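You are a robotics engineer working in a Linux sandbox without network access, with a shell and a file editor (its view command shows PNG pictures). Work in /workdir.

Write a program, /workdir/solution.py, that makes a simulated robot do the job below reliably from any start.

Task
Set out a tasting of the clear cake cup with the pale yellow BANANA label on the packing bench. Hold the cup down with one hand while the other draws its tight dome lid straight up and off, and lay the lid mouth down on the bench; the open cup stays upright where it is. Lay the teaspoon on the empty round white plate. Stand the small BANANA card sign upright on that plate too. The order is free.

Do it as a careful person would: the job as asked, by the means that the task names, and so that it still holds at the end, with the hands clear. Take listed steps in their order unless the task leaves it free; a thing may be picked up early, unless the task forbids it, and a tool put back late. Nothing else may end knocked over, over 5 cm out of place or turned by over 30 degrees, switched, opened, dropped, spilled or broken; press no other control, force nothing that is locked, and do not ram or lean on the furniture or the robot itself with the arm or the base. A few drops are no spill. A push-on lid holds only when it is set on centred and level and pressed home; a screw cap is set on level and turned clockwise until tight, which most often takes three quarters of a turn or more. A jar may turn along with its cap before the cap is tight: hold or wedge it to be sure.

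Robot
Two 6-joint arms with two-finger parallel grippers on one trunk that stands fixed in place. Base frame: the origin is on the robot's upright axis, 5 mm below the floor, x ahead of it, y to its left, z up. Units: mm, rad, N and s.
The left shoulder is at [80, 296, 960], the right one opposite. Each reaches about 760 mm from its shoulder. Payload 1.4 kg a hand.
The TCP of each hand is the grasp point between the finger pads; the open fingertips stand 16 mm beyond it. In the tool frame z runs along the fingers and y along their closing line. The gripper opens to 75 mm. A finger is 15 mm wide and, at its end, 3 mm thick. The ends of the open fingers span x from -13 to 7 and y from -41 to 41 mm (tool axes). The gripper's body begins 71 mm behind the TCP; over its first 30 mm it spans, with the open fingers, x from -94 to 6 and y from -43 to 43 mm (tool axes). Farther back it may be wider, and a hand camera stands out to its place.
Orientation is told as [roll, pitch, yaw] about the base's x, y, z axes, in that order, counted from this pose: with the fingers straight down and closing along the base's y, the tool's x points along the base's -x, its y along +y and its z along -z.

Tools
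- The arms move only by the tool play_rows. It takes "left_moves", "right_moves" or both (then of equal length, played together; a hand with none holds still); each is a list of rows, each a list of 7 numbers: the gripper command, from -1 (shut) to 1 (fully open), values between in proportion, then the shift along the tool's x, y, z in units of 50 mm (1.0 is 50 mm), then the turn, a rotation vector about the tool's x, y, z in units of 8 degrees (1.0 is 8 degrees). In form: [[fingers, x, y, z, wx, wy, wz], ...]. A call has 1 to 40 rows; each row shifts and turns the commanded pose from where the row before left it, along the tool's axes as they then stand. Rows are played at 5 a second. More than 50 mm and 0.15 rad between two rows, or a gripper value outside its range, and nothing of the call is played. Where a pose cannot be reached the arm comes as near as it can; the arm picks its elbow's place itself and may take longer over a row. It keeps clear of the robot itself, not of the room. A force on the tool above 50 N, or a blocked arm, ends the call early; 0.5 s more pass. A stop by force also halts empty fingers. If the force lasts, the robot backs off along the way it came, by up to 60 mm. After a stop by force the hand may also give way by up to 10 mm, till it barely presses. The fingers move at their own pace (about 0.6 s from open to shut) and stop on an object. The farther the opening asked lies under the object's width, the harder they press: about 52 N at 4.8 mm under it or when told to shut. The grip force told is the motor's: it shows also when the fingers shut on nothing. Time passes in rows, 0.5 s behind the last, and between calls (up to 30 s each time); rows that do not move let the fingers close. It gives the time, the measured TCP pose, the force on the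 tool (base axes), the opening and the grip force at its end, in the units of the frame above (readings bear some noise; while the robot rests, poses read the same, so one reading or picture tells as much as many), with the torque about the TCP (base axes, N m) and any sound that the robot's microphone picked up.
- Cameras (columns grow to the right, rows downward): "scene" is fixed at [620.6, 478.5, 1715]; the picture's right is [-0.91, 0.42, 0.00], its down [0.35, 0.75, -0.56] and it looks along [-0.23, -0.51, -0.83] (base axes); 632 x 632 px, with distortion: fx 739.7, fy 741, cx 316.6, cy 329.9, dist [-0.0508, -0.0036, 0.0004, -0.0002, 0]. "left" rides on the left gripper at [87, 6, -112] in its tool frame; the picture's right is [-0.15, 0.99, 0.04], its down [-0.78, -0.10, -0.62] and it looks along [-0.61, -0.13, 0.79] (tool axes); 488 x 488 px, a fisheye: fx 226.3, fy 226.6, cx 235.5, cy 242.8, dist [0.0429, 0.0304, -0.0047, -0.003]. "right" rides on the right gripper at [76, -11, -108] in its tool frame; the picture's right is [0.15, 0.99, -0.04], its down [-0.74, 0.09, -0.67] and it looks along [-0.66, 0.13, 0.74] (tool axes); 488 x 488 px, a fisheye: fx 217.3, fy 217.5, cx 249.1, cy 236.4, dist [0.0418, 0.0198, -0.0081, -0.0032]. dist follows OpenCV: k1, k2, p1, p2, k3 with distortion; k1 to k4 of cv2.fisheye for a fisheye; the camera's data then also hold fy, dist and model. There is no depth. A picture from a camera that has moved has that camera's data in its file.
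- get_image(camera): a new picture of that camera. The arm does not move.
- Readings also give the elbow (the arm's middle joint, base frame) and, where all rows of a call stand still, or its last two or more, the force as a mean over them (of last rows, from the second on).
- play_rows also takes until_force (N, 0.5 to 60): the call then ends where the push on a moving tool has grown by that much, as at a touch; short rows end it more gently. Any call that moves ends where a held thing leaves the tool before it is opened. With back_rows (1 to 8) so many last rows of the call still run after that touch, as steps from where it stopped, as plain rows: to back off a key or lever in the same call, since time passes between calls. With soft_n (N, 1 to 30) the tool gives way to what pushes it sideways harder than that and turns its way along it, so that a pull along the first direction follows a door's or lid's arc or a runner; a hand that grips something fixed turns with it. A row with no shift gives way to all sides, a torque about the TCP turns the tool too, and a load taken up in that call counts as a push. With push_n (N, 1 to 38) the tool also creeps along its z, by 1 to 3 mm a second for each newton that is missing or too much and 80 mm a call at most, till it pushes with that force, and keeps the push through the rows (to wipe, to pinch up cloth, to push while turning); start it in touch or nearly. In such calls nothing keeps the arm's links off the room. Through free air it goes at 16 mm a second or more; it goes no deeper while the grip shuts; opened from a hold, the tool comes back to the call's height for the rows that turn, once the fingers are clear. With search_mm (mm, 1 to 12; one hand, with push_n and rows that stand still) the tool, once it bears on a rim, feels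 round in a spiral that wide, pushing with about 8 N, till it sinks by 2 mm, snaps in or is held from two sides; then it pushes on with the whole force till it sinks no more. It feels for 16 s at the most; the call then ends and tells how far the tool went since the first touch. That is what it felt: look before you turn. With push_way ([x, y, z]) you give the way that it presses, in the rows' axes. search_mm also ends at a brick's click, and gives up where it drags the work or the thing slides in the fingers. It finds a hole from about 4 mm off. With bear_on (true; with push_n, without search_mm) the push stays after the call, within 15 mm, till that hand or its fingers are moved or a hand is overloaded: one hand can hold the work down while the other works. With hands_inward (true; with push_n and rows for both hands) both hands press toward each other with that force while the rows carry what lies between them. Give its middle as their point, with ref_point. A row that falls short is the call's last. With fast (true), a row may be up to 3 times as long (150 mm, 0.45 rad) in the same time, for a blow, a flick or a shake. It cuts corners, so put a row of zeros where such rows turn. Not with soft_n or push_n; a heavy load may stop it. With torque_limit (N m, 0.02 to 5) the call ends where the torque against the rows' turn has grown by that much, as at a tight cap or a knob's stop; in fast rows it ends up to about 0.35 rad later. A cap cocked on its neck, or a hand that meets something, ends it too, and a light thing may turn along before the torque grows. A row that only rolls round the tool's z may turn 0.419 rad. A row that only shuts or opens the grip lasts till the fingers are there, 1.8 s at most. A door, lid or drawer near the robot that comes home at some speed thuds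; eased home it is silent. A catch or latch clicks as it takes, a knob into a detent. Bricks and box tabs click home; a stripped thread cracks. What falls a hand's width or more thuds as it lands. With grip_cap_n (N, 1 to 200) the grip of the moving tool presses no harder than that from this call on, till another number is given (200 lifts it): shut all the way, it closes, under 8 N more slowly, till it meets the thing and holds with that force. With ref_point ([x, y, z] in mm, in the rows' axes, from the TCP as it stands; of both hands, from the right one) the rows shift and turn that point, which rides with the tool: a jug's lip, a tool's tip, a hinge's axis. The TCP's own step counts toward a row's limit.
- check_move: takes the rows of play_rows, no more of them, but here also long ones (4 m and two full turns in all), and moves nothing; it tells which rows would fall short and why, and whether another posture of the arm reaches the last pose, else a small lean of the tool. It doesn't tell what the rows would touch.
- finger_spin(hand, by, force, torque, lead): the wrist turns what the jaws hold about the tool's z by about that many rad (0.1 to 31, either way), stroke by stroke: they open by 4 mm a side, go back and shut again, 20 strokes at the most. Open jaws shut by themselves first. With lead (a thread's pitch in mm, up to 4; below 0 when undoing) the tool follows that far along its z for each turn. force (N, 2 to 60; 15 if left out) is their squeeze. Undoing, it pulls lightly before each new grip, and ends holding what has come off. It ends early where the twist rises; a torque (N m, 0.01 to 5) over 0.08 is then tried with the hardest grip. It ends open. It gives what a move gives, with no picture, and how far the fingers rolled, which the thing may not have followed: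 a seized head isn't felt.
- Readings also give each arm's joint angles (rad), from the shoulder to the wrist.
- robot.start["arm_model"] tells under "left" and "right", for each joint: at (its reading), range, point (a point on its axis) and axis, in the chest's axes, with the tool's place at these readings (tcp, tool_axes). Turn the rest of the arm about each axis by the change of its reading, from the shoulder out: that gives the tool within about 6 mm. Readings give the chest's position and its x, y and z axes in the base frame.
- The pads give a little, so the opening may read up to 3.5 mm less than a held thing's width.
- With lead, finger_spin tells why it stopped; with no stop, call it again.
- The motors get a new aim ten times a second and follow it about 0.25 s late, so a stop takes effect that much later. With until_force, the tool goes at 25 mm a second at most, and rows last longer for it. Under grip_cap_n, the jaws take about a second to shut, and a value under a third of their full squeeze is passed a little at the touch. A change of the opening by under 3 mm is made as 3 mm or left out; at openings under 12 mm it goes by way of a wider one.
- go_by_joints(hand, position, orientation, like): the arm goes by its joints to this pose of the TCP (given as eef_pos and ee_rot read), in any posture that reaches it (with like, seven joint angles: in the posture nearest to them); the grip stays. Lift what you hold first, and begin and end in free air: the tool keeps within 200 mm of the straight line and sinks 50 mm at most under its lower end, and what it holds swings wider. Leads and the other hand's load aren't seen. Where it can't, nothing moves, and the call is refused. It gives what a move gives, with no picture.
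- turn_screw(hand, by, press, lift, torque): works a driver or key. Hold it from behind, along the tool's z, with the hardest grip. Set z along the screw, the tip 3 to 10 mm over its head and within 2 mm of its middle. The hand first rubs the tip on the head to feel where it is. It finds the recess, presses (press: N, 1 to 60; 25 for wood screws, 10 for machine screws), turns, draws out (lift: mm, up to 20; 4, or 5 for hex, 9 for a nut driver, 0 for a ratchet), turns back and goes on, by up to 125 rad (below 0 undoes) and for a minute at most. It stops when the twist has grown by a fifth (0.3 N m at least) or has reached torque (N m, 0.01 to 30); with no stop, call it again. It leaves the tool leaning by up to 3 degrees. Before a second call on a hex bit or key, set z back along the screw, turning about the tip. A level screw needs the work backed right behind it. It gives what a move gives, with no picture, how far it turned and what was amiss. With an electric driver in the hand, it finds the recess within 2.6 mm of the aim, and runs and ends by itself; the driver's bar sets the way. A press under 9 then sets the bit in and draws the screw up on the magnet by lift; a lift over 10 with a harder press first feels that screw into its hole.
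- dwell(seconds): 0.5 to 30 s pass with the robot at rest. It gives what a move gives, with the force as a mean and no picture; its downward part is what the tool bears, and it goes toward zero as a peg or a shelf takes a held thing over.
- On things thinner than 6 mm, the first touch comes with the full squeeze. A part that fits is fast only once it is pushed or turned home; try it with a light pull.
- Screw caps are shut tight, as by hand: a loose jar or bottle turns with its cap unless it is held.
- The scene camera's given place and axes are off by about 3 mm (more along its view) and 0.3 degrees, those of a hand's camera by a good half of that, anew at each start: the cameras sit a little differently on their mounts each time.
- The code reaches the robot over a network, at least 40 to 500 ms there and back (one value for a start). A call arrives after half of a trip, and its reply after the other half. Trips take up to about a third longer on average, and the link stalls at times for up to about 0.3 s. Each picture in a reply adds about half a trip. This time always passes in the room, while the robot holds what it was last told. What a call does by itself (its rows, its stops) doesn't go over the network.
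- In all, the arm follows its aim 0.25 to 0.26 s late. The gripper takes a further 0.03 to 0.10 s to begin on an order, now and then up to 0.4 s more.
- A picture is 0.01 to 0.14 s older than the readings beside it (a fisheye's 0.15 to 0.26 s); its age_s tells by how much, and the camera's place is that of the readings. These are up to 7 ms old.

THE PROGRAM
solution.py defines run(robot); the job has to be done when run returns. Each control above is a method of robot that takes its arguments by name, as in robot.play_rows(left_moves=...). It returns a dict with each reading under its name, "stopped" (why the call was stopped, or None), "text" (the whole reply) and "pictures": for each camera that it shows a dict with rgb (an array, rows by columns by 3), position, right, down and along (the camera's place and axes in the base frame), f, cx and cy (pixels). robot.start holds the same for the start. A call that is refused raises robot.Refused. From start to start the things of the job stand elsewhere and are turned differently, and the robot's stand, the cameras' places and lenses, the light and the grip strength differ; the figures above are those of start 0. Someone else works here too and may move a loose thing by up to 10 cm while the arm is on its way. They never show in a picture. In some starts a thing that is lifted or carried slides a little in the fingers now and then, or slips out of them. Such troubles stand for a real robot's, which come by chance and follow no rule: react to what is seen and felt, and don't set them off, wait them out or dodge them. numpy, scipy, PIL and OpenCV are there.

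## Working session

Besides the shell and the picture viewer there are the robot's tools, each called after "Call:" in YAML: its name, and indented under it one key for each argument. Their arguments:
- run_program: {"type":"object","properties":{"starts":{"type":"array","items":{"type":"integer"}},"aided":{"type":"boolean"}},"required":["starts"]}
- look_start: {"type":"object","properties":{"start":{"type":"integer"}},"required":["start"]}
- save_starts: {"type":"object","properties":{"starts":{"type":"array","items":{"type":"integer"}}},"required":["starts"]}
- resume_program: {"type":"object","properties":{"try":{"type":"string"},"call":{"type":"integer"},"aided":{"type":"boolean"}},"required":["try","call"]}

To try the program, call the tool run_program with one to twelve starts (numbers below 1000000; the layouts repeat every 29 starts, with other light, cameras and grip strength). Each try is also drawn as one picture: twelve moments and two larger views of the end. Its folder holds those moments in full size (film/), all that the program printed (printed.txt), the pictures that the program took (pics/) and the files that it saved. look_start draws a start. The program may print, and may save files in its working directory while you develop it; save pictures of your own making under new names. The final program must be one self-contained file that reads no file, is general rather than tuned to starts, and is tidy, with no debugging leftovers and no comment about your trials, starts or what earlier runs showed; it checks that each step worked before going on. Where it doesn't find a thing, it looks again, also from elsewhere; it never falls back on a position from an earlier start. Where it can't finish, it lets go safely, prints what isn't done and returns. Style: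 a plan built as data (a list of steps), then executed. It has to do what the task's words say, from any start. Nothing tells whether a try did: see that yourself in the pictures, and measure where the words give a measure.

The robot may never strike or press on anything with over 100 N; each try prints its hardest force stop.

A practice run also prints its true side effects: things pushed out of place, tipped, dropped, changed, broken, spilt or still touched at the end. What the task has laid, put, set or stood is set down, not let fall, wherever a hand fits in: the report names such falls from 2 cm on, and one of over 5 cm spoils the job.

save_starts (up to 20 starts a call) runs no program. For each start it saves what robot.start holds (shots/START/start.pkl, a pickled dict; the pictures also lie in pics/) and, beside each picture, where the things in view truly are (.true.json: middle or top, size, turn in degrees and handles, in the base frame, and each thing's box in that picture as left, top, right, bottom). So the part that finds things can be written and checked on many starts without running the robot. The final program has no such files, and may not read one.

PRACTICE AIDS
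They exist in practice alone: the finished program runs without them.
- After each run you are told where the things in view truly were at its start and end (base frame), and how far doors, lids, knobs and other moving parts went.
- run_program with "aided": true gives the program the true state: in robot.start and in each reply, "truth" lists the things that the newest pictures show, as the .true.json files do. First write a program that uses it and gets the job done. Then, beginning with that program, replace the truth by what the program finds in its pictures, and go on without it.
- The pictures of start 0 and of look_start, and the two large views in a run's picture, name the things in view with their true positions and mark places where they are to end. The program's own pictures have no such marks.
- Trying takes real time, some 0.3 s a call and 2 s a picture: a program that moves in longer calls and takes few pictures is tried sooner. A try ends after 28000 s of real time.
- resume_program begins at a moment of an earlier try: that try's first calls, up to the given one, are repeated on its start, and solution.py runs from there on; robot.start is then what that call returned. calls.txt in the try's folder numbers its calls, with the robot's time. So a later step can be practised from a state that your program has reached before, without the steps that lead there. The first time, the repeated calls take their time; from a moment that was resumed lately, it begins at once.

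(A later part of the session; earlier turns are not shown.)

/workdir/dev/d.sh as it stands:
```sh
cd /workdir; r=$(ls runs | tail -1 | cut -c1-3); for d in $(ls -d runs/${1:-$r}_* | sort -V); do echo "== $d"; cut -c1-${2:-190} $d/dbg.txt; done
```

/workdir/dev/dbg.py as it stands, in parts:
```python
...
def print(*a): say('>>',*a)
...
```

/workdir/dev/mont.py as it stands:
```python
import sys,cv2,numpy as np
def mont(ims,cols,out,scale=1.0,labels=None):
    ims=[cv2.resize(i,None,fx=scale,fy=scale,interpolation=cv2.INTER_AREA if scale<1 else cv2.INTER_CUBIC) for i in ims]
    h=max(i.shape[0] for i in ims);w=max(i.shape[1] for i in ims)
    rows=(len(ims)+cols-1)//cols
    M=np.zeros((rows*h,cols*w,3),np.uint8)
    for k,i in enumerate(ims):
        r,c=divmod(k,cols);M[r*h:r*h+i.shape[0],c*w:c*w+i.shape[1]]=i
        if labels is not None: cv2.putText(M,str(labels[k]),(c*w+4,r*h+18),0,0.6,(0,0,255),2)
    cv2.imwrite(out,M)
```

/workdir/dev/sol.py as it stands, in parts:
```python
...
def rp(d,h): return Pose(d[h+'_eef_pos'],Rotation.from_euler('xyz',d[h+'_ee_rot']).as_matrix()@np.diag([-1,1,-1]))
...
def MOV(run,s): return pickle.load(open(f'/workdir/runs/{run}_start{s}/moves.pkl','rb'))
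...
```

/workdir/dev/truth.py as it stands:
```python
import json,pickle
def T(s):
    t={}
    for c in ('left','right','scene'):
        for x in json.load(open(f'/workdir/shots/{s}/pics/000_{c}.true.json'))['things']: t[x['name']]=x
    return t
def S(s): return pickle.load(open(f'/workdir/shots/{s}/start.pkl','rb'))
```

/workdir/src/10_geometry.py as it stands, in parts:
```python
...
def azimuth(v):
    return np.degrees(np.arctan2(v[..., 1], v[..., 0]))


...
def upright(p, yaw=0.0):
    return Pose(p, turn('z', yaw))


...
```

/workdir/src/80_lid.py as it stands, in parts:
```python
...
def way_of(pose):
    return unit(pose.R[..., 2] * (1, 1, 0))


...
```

```bash
cd /workdir && bash dev/d.sh
```

```text
== runs/040_start3
survey 11 plate -8,-2 z2; cup -6,2 y0; spoon -8,-2 y0; sign -13,13 y0
take 11 teaspoon left cost 20 dn 55 spot [510. -13. 920.] 170.0
  w 5.6
  release 46 5.6 teaspoon [524 -12 926] y168 t4 | sign [ 503 -332  933] y92 t0
survey 57 plate -9,-2 z3; cup -7,-2 y1; spoon -10,-4 y2; sign -6,-1 y1
open 57 cost 3 turn 0 hold 51/16 cup [537 323 937] y-76 t0
  crown left 68.9 54.3 54.2
  hold [0.1 0.5 0. ]
  pull 81 cup [544 320 937] y-75 t1
    3.5 0 0.1 L [-2.6 -4.1 -0.5] R [0.2 1.6 3.6] 54.3 
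    6.5 3.0 0.3 L [-3.  -5.4  0. ] R [0.2 1.9 2.3] 54.3 
    9.5 6.0 -0.2 L [-3.6 -6.6  0.1] R [-0.1  1.8  1.4] 54.3 
    12.5 9.0 0.0 L [-4.2 -7.5  0.5] R [0.1 2.4 0.4] 54.3 
    15.5 12.0 0.4 L [-4.6 -8.5  0.4] R [ 0.1  2.7 -0.4] 54.3 
   ! 111 stopped in row 2 (right hand): the force on the tool passed its limit at 50 N (the reading pop
>> While trying to draw the lid off the banana cake cup and lay it on the bench: a move was stopped: stopped in row 2 (right hand): the force on the tool passed its limit at 50 N (the readin
  release 112 0.0 teaspoon [525 -20 924] y167 t13 | sign [ 503 -332  933] y92 t0
  release 115 54.3 teaspoon [525 -20 924] y167 t13 | sign [ 503 -332  933] y92 t0
survey 126 plate -9,-2 z3; cup -8,-3 y77; spoon -9,-5 y2; sign -10,-3 y0
open 126 cost 23 turn 9 hold 21/16 cup [549 313 937] y-75 t0
  crown left 47.9 47.9 0.1
  crown left 48.2 48.2 0.1
  crown left 48.2 48.2 0.0
>> While trying to draw the lid off the banana cake cup and lay it on the bench: the fingers find no hold on the lid.
  release 192 0.0 teaspoon [525 -20 924] y167 t13 | sign [ 503 -332  933] y92 t0
  release 195 75.0 teaspoon [525 -20 924] y167 t13 | sign [ 503 -332  933] y92 t0
survey 206 plate -9,-2 z3; cup -9,-3 y66; spoon -10,-5 y2; sign -7,0 y0
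open 206 cost 22 turn 0 hold 45/16 cup [549 313 937] y-75 t0
  crown left 47.9 47.9 0.0
  crown left 47.9 47.9 0.1
  crown left 47.9 47.9 0.1
>> While trying to draw the lid off the banana cake cup and lay it on the bench: the fingers find no hold on the lid.
  release 247 0.0 teaspoon [525 -20 924] y167 t13 | sign [ 503 -332  933] y92 t0
  release 250 75.0 teaspoon [525 -20 924] y167 t13 | sign [ 503 -332  933] y92 t0
survey 261 plate -9,-1 z3; cup -9,-3 y67; spoon -11,-4 y3; sign -6,0 y1
open 261 cost 20 turn -6 hold 46/16 cup [549 313 937] y-75 t0
  crown left 48.2 48.2 0.0
  crown left 47.9 47.9 0.0
  crown left 48.2 48.2 0.0
>> While trying to draw the lid off the banana cake cup and lay it on the bench: the fingers find no hold on the lid.
  release 301 0.0 teaspoon [525 -20 924] y167 t13 | sign [ 503 -332  933] y92 t0
  release 304 75.0 teaspoon [525 -20 924] y167 t13 | sign [ 503 -332  933] y92 t0
survey 315 plate -8,-2 z2; cup -9,-3 y78; spoon -10,-5 y3; sign -6,-2 y0
open 315 cost 20 turn 9 hold 22/16 cup [549 313 937] y-75 t0
  crown left 48.2 48.2 0.1
  crown left 47.9 47.9 0.0
  crown left 50.1 45.9 0.1
>> While trying to draw the lid off the banana cake cup and lay it on the bench: the fingers find no hold on the lid.
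  release 366 0.0 teaspoon [525 -20 924] y167 t13 | sign [ 503 -332  933] y92 t0
  release 369 75.0 teaspoon [525 -20 924] y167 t13 | sign [ 503 -332  933] y92 t0
survey 380 plate -9,-2 z3; cup -9,-3 y78; spoon -9,-5 y3; sign -10,-3 y0
take 380 sign right cost 26 dn 65 spot [498. -74. 921.] 160.0
  w 1.7
  release 410 1.7 teaspoon [525 -20 924] y167 t13 | sign [506 -73 941] y162 t3
survey 421 plate -9,-2 z3; cup -8,-3 y67; spoon -10,2 y0; sign -19,31 y-6
>> Done: lay the teaspoon on the plate.
>> NOT done: draw the lid off the banana cake cup and lay it on the bench.
>> Done: stand the sign on the plate.
END cup [549 313 937] y-75 t0 | lid [528 209 927] y-26 t0 | teaspoon [525 -20 924] y167 t13 | sign [507 -73 939] y162 t0 | plate [513 -53 919] y91 t0
== runs/040_start6
survey 11 plate -4,-2 z-9; cup 8,-1 y0; spoon 5,-3 y-2; sign -215,452 y-31
take 11 teaspoon right cost 83 dn 57 spot [ 567. -200.  906.] 30.0
>> While trying to lay the teaspoon on the plate: the fingers missed the teaspoon.
  release 35 1.9 teaspoon [526  66 917] y-19 t72 | sign [ 641 -328  931] y128 t0
survey 46 plate -10,-6 z-13; cup 9,-7 y0; spoon 20,44 y1; sign -218,471 y-32
take 46 teaspoon left cost 103 dn 50 spot [ 548. -123.  901.] -30.0
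  w 7.2
  release 77 7.2 teaspoon [ 560 -130  921] y-29 t3 | sign [ 641 -328  931] y128 t0
survey 88 plate -14,-10 z-17; cup 12,-10 y-1; spoon 45,33 y2; sign -219,488 y-32
take 88 teaspoon right cost 165 dn 55 spot [ 568. -197.  897.] 50.0
>> While trying to lay the teaspoon on the plate: the teaspoon is not where it was.
  release 92 34.6 teaspoon [ 559 -133  921] y-28 t18 | sign [ 641 -328  931] y128 t0
survey 103 plate -19,-13 z-21; cup -22,-4 y2; spoon -13,-11 y-3; sign -237,501 y-26
>> While trying to draw the lid off the banana cake cup and lay it on the bench: there is no bare place for the lid within reach.
survey 112 plate -24,-17 z-25; cup -18,-2 y2; spoon 14,-32 y7; sign -215,394 y-27
>> While trying to draw the lid off the banana cake cup and lay it on the bench: there is no bare place for the lid within reach.
survey 121 plate -32,-22 z-31; cup -12,-2 y3; spoon 34,-495 y-51; sign -216,404 y-27
>> While trying to draw the lid off the banana cake cup and lay it on the bench: there is no bare place for the lid within reach.
survey 130 plate -38,-27 z-35; cup -8,-1 y4; spoon -29,-24 y153; sign -215,410 y-27
>> While trying to draw the lid off the banana cake cup and lay it on the bench: there is no bare place for the lid within reach.
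survey 139 plate -44,-32 z-40; cup -4,-2 y2; spoon -4,-41 y169; sign -216,417 y-27
>> While trying to draw the lid off the banana cake cup and lay it on the bench: there is no bare place for the lid within reach.
survey 148 plate -45,-33 z-42; cup -3,-2 y2; spoon -5,-43 y173; sign -216,417 y-27
take 148 sign right cost 24 dn 69 spot [ 484. -199.  873.] 110.0
>> While trying to stand the sign on the plate: the fingers missed the sign.
  release 164 0.0 teaspoon [ 559 -133  921] y-28 t18 | sign [ 641 -328  931] y128 t0
survey 175 plate -48,-35 z-44; cup 1,-4 y2; spoon 94,598 y38; sign -215,420 y-27
take 175 sign right cost 3 dn 69 spot [ 487. -179.  870.] 40.0
>> While trying to stand the sign on the plate: the fingers missed the sign.
  release 186 0.0 teaspoon [ 559 -133  921] y-28 t18 | sign [ 641 -328  931] y128 t0
survey 197 plate -51,-37 z-46; cup 0,-1 y2; spoon -35,607 y-141; sign -213,405 y-27
take 197 sign right cost 3 dn 72 spot [ 482. -183.  868.] 50.0
   ! 200 None thud
   ! 201 None crash, thud
>> While trying to stand the sign on the plate: the fingers missed the sign.
  release 224 0.0 teaspoon [ 481 -562   14] y108 t176 | sign [ 641 -328  931] y128 t0
>> Cannot stand the sign on the plate: the sign is not to be seen.
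>> NOT done: lay the teaspoon on the plate.
>> NOT done: draw the lid off the banana cake cup and lay it on the bench.
>> NOT done: stand the sign on the plate.
END cup [592 240 934] y-69 t0 | lid [592 240 981] y-69 t0 | teaspoon [ 481 -562   14] y108 t176 | sign [ 641 -328  931] y128 t0 | plate [-21578 136133 -59984] y-106 t18
== runs/040_start7
survey 11 plate 1,-5 z2; cup 1,-8 y0; spoon 10,-13 y6; sign -6,-6 y-1
take 11 teaspoon right cost 22 dn 65 spot [ 417. -160.  922.] -90.0
  w 5.0
  release 42 5.0 teaspoon [ 418 -155  929] y-88 t3 | sign [ 514 -306  935] y-132 t0
survey 53 plate 2,-5 z3; cup 1,-6 y0; spoon 1,-4 y-1; sign 3,-6 y1
open 53 cost 2 turn 0 hold 47/16 cup [511 146 938] y-79 t0
  crown left 54.5 53.8 55.7
  hold [-0.2 -0.6  0.1]
  pull 76 cup [513 145 938] y-78 t0
    3.5 0 0.2 L [-1.9 -4.3 -0.1] R [0.2 1.6 2.3] 53.8 
    6.0 2.5 2.0 L [-2.6 -5.7  0.6] R [-1.   1.7 -1. ] 53.8 
    7.0 3.0 0.4 L [-2.7 -6.2  0.7] R [-1.3  2.4 -1.2] 53.8 
    8.0 4.0 1.9 L [-3.2 -7.2  1. ] R [-1.6  1.9 -3.4] 53.8 
    9.5 5.0 3.2 L [-3.4 -8.   1.1] R [-2.1  2.  -7. ] 53.8 
    11.0 6.0 2.1 L [-3.6 -8.9  1.4] R [-2.6  1.7 -9.1] 53.8 
    11.5 6.0 -0.2 L [-3.8 -9.2  1.4] R [-3.1  2.2 -8.9] 53.8 
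    13.5 8.0 25.7 L [ -6.3 -16.9   6.7] R [ -6.1  -2.  -32.2] 53.8 
   ! 99 stopped in row 2 (left hand): the held thing left the tool; the commanded pose is now the  None
    14.0 8.0 28.6 L [-32.3 -58.6  30.5] R [ -9.9   0.9 -37. ] 46.2 
>> While trying to draw the lid off the banana cake cup and lay it on the bench: the lid did not come off.
  release 101 0.0 teaspoon [ 421 -153  926] y-88 t8 | sign [ 514 -306  935] y-132 t0
  release 104 46.2 teaspoon [ 421 -153  926] y-88 t8 | sign [ 514 -306  935] y-132 t0
survey 115 plate 2,-5 z3; cup 0,-6 y2; spoon 1,-3 y-1; sign 4,-6 y1
open 115 cost 2 turn 0 hold 55/16 cup [564 138 938] y-109 t0
  crown left 54.8 54.0 55.6
  hold [ 0.2  0.7 -0.4]
  pull 136 cup [566 138 938] y-107 t0
    3.5 0 0.0 L [-1.3 -4.2  0.4] R [-2.2  3.9  2.4] 54.0 
    6.5 3.0 2.7 L [-1.7 -5.8  1.1] R [-2.7  4.5 -1.6] 54.0 
    7.0 3.0 0.2 L [-1.7 -5.9  1.1] R [-2.6  4.6 -1.8] 54.0 
    9.0 5.0 4.0 L [-1.8 -7.5  1.8] R [-3.3  4.5 -8. ] 54.0 
    10.5 6.0 1.8 L [-2.2 -8.7  2.1] R [ -3.9   4.4 -10.5] 54.0 
    11.0 6.0 0.6 L [-2.3 -8.9  2.3] R [ -4.    4.4 -10.9] 54.0 
    12.0 7.0 23.1 L [ -3.5 -16.1   7.2] R [ -7.4   1.6 -30.6] 54.0 
   ! 157 stopped in row 2 (left hand): the held thing left the tool; the commanded pose is now the  None
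    13.0 7.5 18.7 L [-30.5 -70.8  28.2] R [-19.   17.4 -29.8] 44.8 
>> While trying to draw the lid off the banana cake cup and lay it on the bench: the lid did not come off.
  release 159 0.0 teaspoon [ 421 -153  926] y-88 t8 | sign [ 514 -306  935] y-132 t0
  release 162 47.8 teaspoon [ 421 -153  926] y-88 t8 | sign [ 514 -306  935] y-132 t0
survey 173 plate 2,-5 z3; cup 0,-6 y0; spoon 1,-4 y-1; sign 4,-6 y0
open 173 cost 4 turn 0 hold 58/16 cup [575 135 938] y-105 t0
  crown left 54.8 53.8 59.2
  hold [-0.7 -0.1 -0.7]
  pull 195 cup [576 133 938] y-104 t0
    3.5 0 -0.1 L [-1.2 -3.5 -0.1] R [-1.2  3.6  1.7] 53.8 
    6.5 3.0 4.4 L [-1.4 -4.4  1. ] R [-1.6  4.2 -3.7] 53.8 
    7.0 3.0 -0.2 L [-1.2 -4.7  0.8] R [-1.7  4.2 -3.7] 53.8 
    8.0 4.0 2.3 L [-1.5 -5.5  1.5] R [-2.4  4.2 -6.2] 53.8 
    10.0 5.5 28.9 L [ -3.1 -12.9   4.1] R [ -6.6   2.1 -34.1] 53.8 
    11.0 6.0 0.3 L [ -3.2 -13.3   4. ] R [ -7.    2.5 -34.3] 53.8 
   ! 217 stopped in row 2 (left hand): the held thing left the tool; the commanded pose is now the  None
    13.5 8.5 29.0 L [-34.7 -76.3  34.2] R [-21.9  19.1 -35.8] 47.0 
>> While trying to draw the lid off the banana cake cup and lay it on the bench: the lid did not come off.
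  release 219 0.0 teaspoon [ 421 -153  926] y-88 t8 | sign [ 514 -306  935] y-132 t0
  release 222 47.0 teaspoon [ 421 -153  926] y-88 t8 | sign [ 514 -306  935] y-132 t0
survey 233 plate 2,-5 z3; cup -2,-9 y2; spoon 1,-4 y-1; sign 4,-6 y0
open 233 cost 4 turn 0 hold 34/16 cup [629 145 938] y-131 t0
  crown left 57.0 54.0 59.5
  hold [-0.6  0.2 -2.1]
  pull 258 cup [630 144 939] y-129 t1
    3.5 0 0.4 L [-3.7 -3.7 -0.4] R [1.8 1.4 4.3] 54.0 
    5.5 2.0 1.9 L [-4.4 -4.3  0.1] R [1.9 1.6 2.1] 54.0 
    7.0 3.0 0.3 L [-5.1 -4.8  0.3] R [1.8 1.8 1.8] 54.0 
    9.0 5.0 5.1 L [-6.6 -6.   0.5] R [ 0.8  0.9 -8.2] 54.0 
    10.5 6.0 1.4 L [-7.1 -7.4  1.3] R [  0.4   0.2 -10.8] 54.0 
    11.5 7.0 3.2 L [-7.5 -8.8  1.1] R [ -0.1   0.  -16. ] 54.0 
   ! 279 stopped in row 2 (right hand): the force on the tool passed its limit at 50 N (the reading None
>> While trying to draw the lid off the banana cake cup and lay it on the bench: a move was stopped: stopped in row 2 (right hand): the force on the tool passed its limit at 50 N (the readin
  release 280 0.0 teaspoon [ 421 -153  926] y-88 t8 | sign [ 514 -306  935] y-132 t0
  release 283 54.0 teaspoon [ 421 -153  926] y-88 t8 | sign [ 514 -306  935] y-132 t0
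survey 294 plate 2,-5 z3; cup -3,-7 y2; spoon 1,-4 y-1; sign 3,-6 y1
open 294 cost 3 turn 0 hold 35/16 cup [623 135 938] y-129 t0
  crown left 57.2 54.0 59.0
  hold [-0.8 -0.3 -0.7]
  pull 320 cup [625 134 939] y-127 t1
    3.5 0 -0.0 L [-1.6 -2.6  0. ] R [1.3 1.2 1.8] 54.0 
    6.5 3.0 1.8 L [-2.5 -4.1  0.8] R [ 0.8  1.7 -2.2] 54.0 
    7.0 3.5 3.7 L [-2.6 -4.8  0.9] R [ 0.8  1.5 -5.8] 54.0 
    8.0 4.0 2.3 L [-3.3 -5.5  0.8] R [ 0.5  1.  -8.4] 54.0 
    10.0 5.5 2.8 L [-4.3 -6.9  1.8] R [ -0.2   0.7 -11.6] 54.0 
    11.0 6.0 2.4 L [-4.9 -7.6  1.8] R [ -0.3   0.3 -13.8] 54.0 
    11.5 6.0 -0.4 L [-5.1 -7.8  1.6] R [ -0.4   0.4 -13.6] 54.0 
    12.5 7.0 20.2 L [ -7.2 -14.3   4.2] R [ -2.7  -1.6 -33. ] 53.8 
    13.0 7.0 2.3 L [ -7.6 -15.1   6.7] R [ -2.4  -1.8 -32.8] 53.8 
   ! 344 stopped in row 2 (left hand): the held thing left the tool; the commanded pose is now the  None
    14.5 8.0 21.7 L [-52.8 -67.2  28.9] R [ -3.7   2.6 -34. ] 47.0 
>> While trying to draw the lid off the banana cake cup and lay it on the bench: the lid did not come off.
  release 346 0.0 teaspoon [ 421 -153  926] y-88 t8 | sign [ 514 -306  935] y-132 t0
  release 349 47.0 teaspoon [ 421 -153  926] y-88 t8 | sign [ 514 -306  935] y-132 t0
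survey 360 plate 2,-5 z3; cup 3,-11 y6; spoon 1,-4 y-1; sign 4,-6 y1
take 360 sign right cost 58 dn 59 spot [ 480. -155.  923.] 120.0
  w 2.0
  release 389 2.0 teaspoon [ 421 -153  926] y-88 t8 | sign [ 488 -157  944] y121 t4
survey 400 plate 2,-5 z3; cup 1,-10 y7; spoon 1,-4 y-1; sign 0,-1 y0
>> Done: lay the teaspoon on the plate.
>> NOT done: draw the lid off the banana cake cup and lay it on the bench.
>> Done: stand the sign on the plate.
END cup [700 139 938] y-164 t0 | lid [700 139 984] y-163 t0 | teaspoon [ 421 -153  926] y-88 t8 | sign [ 486 -156  941] y119 t0 | plate [ 459 -154  920] y88 t0
== runs/040_start10
survey 11 plate 3,-7 z-2; cup 4,-8 y0; spoon 5,-16 y0; sign -157,349 y-160
take 11 teaspoon right cost 75 dn 65 spot [ 485. -185.  908.] -50.0
>> While trying to lay the teaspoon on the plate: the teaspoon is not where it was.
  release 19 34.2 teaspoon [464  14 908] y85 t18 | sign [ 538 -318  926] y-108 t0
survey 30 plate 3,-7 z-2; cup 3,-2 y0; spoon 7,-7 y-3; sign -156,361 y-160
take 30 teaspoon right cost 16 dn 65 spot [ 540. -195.  908.] 30.0
  w 6.1
  release 61 6.1 teaspoon [ 549 -182  920] y34 t11 | sign [ 538 -318  926] y-108 t0
survey 72 plate 3,-7 z-2; cup 3,-2 y0; spoon 4,-6 y1; sign -157,372 y-160
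open 72 cost 10 turn 0 hold 80/16 cup [530 148 929] y-81 t0
  crown left 65.3 54.4 50.9
  hold [-0.2 -0.1 -0.4]
  pull 91 cup [537 153 929] y-80 t0
    3.5 0 0.0 L [-0.6 -1.7  0.3] R [-0.6  1.5  0.4] 54.4 
    6.5 3.0 0.6 L [-0.3 -2.2  1.4] R [-1.   3.1 -0.2] 54.4 
    9.5 6.0 0.8 L [ 0.2 -2.5  2.9] R [-1.5  4.7 -0.7] 54.4 
    12.5 9.0 0.4 L [ 0.1 -3.4  4.4] R [-2.4  6.  -1.1] 54.4 
    14.5 11.0 122.4 L [-10.6 -88.2  94.4] R [-35.2  33.1 -34.4] 54.4 pop
  lay 118 [650. 258. 842.] -49.0 54.4
survey 144 plate 3,-6 z-2; cup 5,-10; lid 9,-11 y3; spoon -1,-11 y0; sign -159,376 y-160
take 144 sign right cost 14 dn 69 spot [ 501. -146.  908.] 40.0
>> While trying to stand the sign on the plate: the fingers missed the sign.
  release 153 0.0 teaspoon [ 539 -175  917] y34 t24 | sign [ 538 -318  926] y-108 t0
survey 164 plate 3,-7 z-2; cup 2,-2; lid 12,-10 y3; spoon -2,-11 y0; sign -159,375 y-161
take 164 sign right cost 24 dn 69 spot [ 503. -144.  908.] 50.0
>> While trying to stand the sign on the plate: the sign is not where it was.
  release 170 48.1 teaspoon [ 539 -175  917] y34 t24 | sign [ 538 -318  926] y-108 t0
survey 181 plate 3,-7 z-2; cup 2,-2; lid 13,-11 y3; spoon -2,-11 y0; sign -157,383 y-161
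take 181 sign right cost 24 dn 69 spot [ 503. -144.  908.] 50.0
>> While trying to stand the sign on the plate: the sign is not where it was.
  release 186 48.1 teaspoon [ 539 -175  917] y34 t24 | sign [ 538 -318  926] y-108 t0
survey 197 plate 3,-7 z-2; cup 2,-2; lid 12,-10 y4; spoon 1,-8 y1; sign -159,395 y-160
take 197 sign right cost 24 dn 69 spot [ 503. -144.  908.] 50.0
>> While trying to stand the sign on the plate: the fingers missed the sign.
  release 209 0.0 teaspoon [ 539 -175  917] y34 t24 | sign [ 538 -318  926] y-108 t0
survey 220 plate 3,-7 z-2; cup 2,-2; lid 12,-11 y4; spoon -2,-11 y0; sign -158,381 y-161
take 220 sign right cost 24 dn 69 spot [ 503. -144.  908.] 50.0
>> While trying to stand the sign on the plate: the sign is not where it was.
  release 224 48.1 teaspoon [ 539 -175  917] y34 t24 | sign [ 538 -318  926] y-108 t0
survey 235 plate 3,-7 z-2; cup 2,-2; lid 11,-11 y3; spoon 0,-11 y0; sign -158,397 y-160
>> Done: lay the teaspoon on the plate.
>> Done: draw the lid off the banana cake cup and lay it on the bench.
>> NOT done: stand the sign on the plate.
END cup [555 193 929] y-95 t0 | lid [652 269 919] y-123 t0 | teaspoon [ 539 -175  917] y34 t24 | sign [ 538 -318  926] y-108 t0 | plate [ 515 -150  911] y-45 t0
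```

```bash
cd /workdir && bash dev/d.sh 035 120 | tail -12; python3 - <<'EOF'
import sys; sys.path.insert(0,'/workdir/dev')
from sol import *
for s in (15,23):
    mv=[d for k,d in MOV('036',s)]; ks=[k for k,d in MOV('036',s)]
    i=[j for j,k in enumerate(ks) if 'left_moves' in k and 'right_moves' in k]; l0,r0=rp(mv[i[0]-1],'left'),rp(mv[i[0]-1],'right'); W=upright((0,0,0),azimuth(way_of(l0))).R
    for j in i[:2]+i[len(i)//2:][:1]+i[-2:]+[i[-1]+1]: print(s,j,(rp(mv[j],'left').p-l0.p)@W,(rp(mv[j],'right').p-r0.p)@W,mv[j]['left_width'],np.array(mv[j]['left_wrist_force'])@W,np.array(mv[j]['right_wrist_force'])@W)
EOF
```

```text
3 6.0 l w71.8 g5 d[-0.  0. -1.] F[-3. -3.  2.] r w54.0 g54 d[-2. -1.  3.] F[ 6. -5. -5.] cup [514.0, 145.0, 938.0] y-79.
3 6.5 l w71.8 g5 d[-0.  0. -1.] F[-2.  3.  4.] r w54.0 g54 d[-2. -1.  4.] F[ 3. -1. -4.] cup [514.0, 145.0, 938.0] y-79.
3 7.0 l w71.8 g5 d[-0.  0. -1.] F[-2.  3.  3.] r w54.0 g54 d[-2. -1.  4.] F[ 2. -1. -4.] cup [514.0, 145.0, 938.0] y-79.
3 7.5 l w71.8 g4 d[-0.  0. -1.] F[-3.  4.  3.] r w54.0 g54 d[-2. -1.  4.] F[ 3. -1. -4.] cup [514.0, 145.0, 938.0] y-79.
3 8.0 l w71.8 g4 d[-0. -0. -1.] F[-3.  2.  3.] r w54.0 g54 d[-2. -1.  4.] F[ 5. -2. -6.] cup [514.0, 145.0, 938.0] y-79.
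3 8.5 l w71.8 g5 d[-0. -0. -1.] F[-2.  1.  3.] r w54.0 g54 d[-2. -1.  4.] F[ 4. -2. -6.] cup [514.0, 145.0, 938.0] y-79.
3 9.0 l w71.8 g4 d[-0. -0. -1.] F[-4.  3.  4.] r w54.0 g54 d[-2. -1.  5.] F[ 4. -3. -5.] cup [514.0, 145.0, 938.0] y-79.
3 9.5 l w71.8 g4 d[-0. -0. -1.] F[-3.  4.  5.] r w54.0 g54 d[-2. -1.  5.] F[ 3. -0. -6.] cup [514.0, 145.0, 938.0] y-79.
3 10.0 l w71.8 g5 d[-0. -0. -1.] F[-3.  3.  5.] r w54.0 g54 d[-2. -1.  5.] F[ 4. -2. -8.] cup [514.0, 145.0, 938.0] y-79
   ! 74 stopped in row 2 (left hand): the held thing left the tool; the commanded pose is now the measured one [('heard'
3 10.5 l w64.0 g0 d[ -3. -10. -16.] F[ 0.  0. -1.] r w54.0 g54 d[-17.   5.  80.] F[-1.  0.  0.] cup [506.0, 138.0, 938.0
lid [518.0, 168.0, 1065.0] y-78.0 t11
15 51 [0.4 0.  0. ] [-3.9 -2.1  0.1] 75.0 [-2.6  2.9 -2.3] [ 7.7 -9.6 -0.6]
15 53 [-0.8  1.4 -0.7] [-2.  -1.2  0.4] 66.2 [-3.7  4.3  0.9] [ 7.3 -8.2  1.5]
15 59 [-0.7  1.4 -1. ] [-2.4 -1.2  2.1] 66.2 [-5.4  1.3 -0.1] [-1.   8.5  0.8]
15 64 [-0.8  1.5 -1.3] [-2.1 -0.7  2.9] 66.2 [-6.3  8.4  4.2] [10.  -8.9 -4.1]
15 65 [ 0.8  1.  -2.1] [-6.1 -0.3 11. ] 65.5 [-3.3  6.1  1.2] [ 1.1  3.1 -1.8]
15 66 [ 6.8 -4.1 -3.8] [-20.6  -3.1  26.5] 75.0 [ 0.3 -0.4  1.5] [ 3.3 -4.3 -4.2]
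23 27 [ 0.5  0.2 -0.1] [-4.4 -0.8  0.3] 74.9 [-1.6 -0.6  0.1] [ 3.6 -3.2  2.4]
23 29 [-3.5  1.9 -2.5] [2.5 1.3 1.1] 63.4 [-0.6 -0.2 -0.3] [-0.3 -0.4  0.5]
23 47 [ -3.1  -0.2 -11.2] [-2.7  0.2  5.3] 63.7 [-3.9  2.3  2.4] [ 2.8  3.8 -3.3]
23 68 [ -0.9 -11.3 -17.8] [-12.6  -1.1  17.6] 64.0 [-8.8 -1.2  3.8] [ 8.3  2.  -8.6]
23 69 [ 11.2 -16.1 -11. ] [-53.4 -14.9  66.5] 63.4 [-4.9 -2.7  3.6] [ 4.3 -0.9 -6.4]
23 70 [ 11.5 -15.4 -10.9] [-53.2 -15.   66.6] 74.9 [-4.9  0.5  4.3] [ 5.5 -0.9 -6.3]
```

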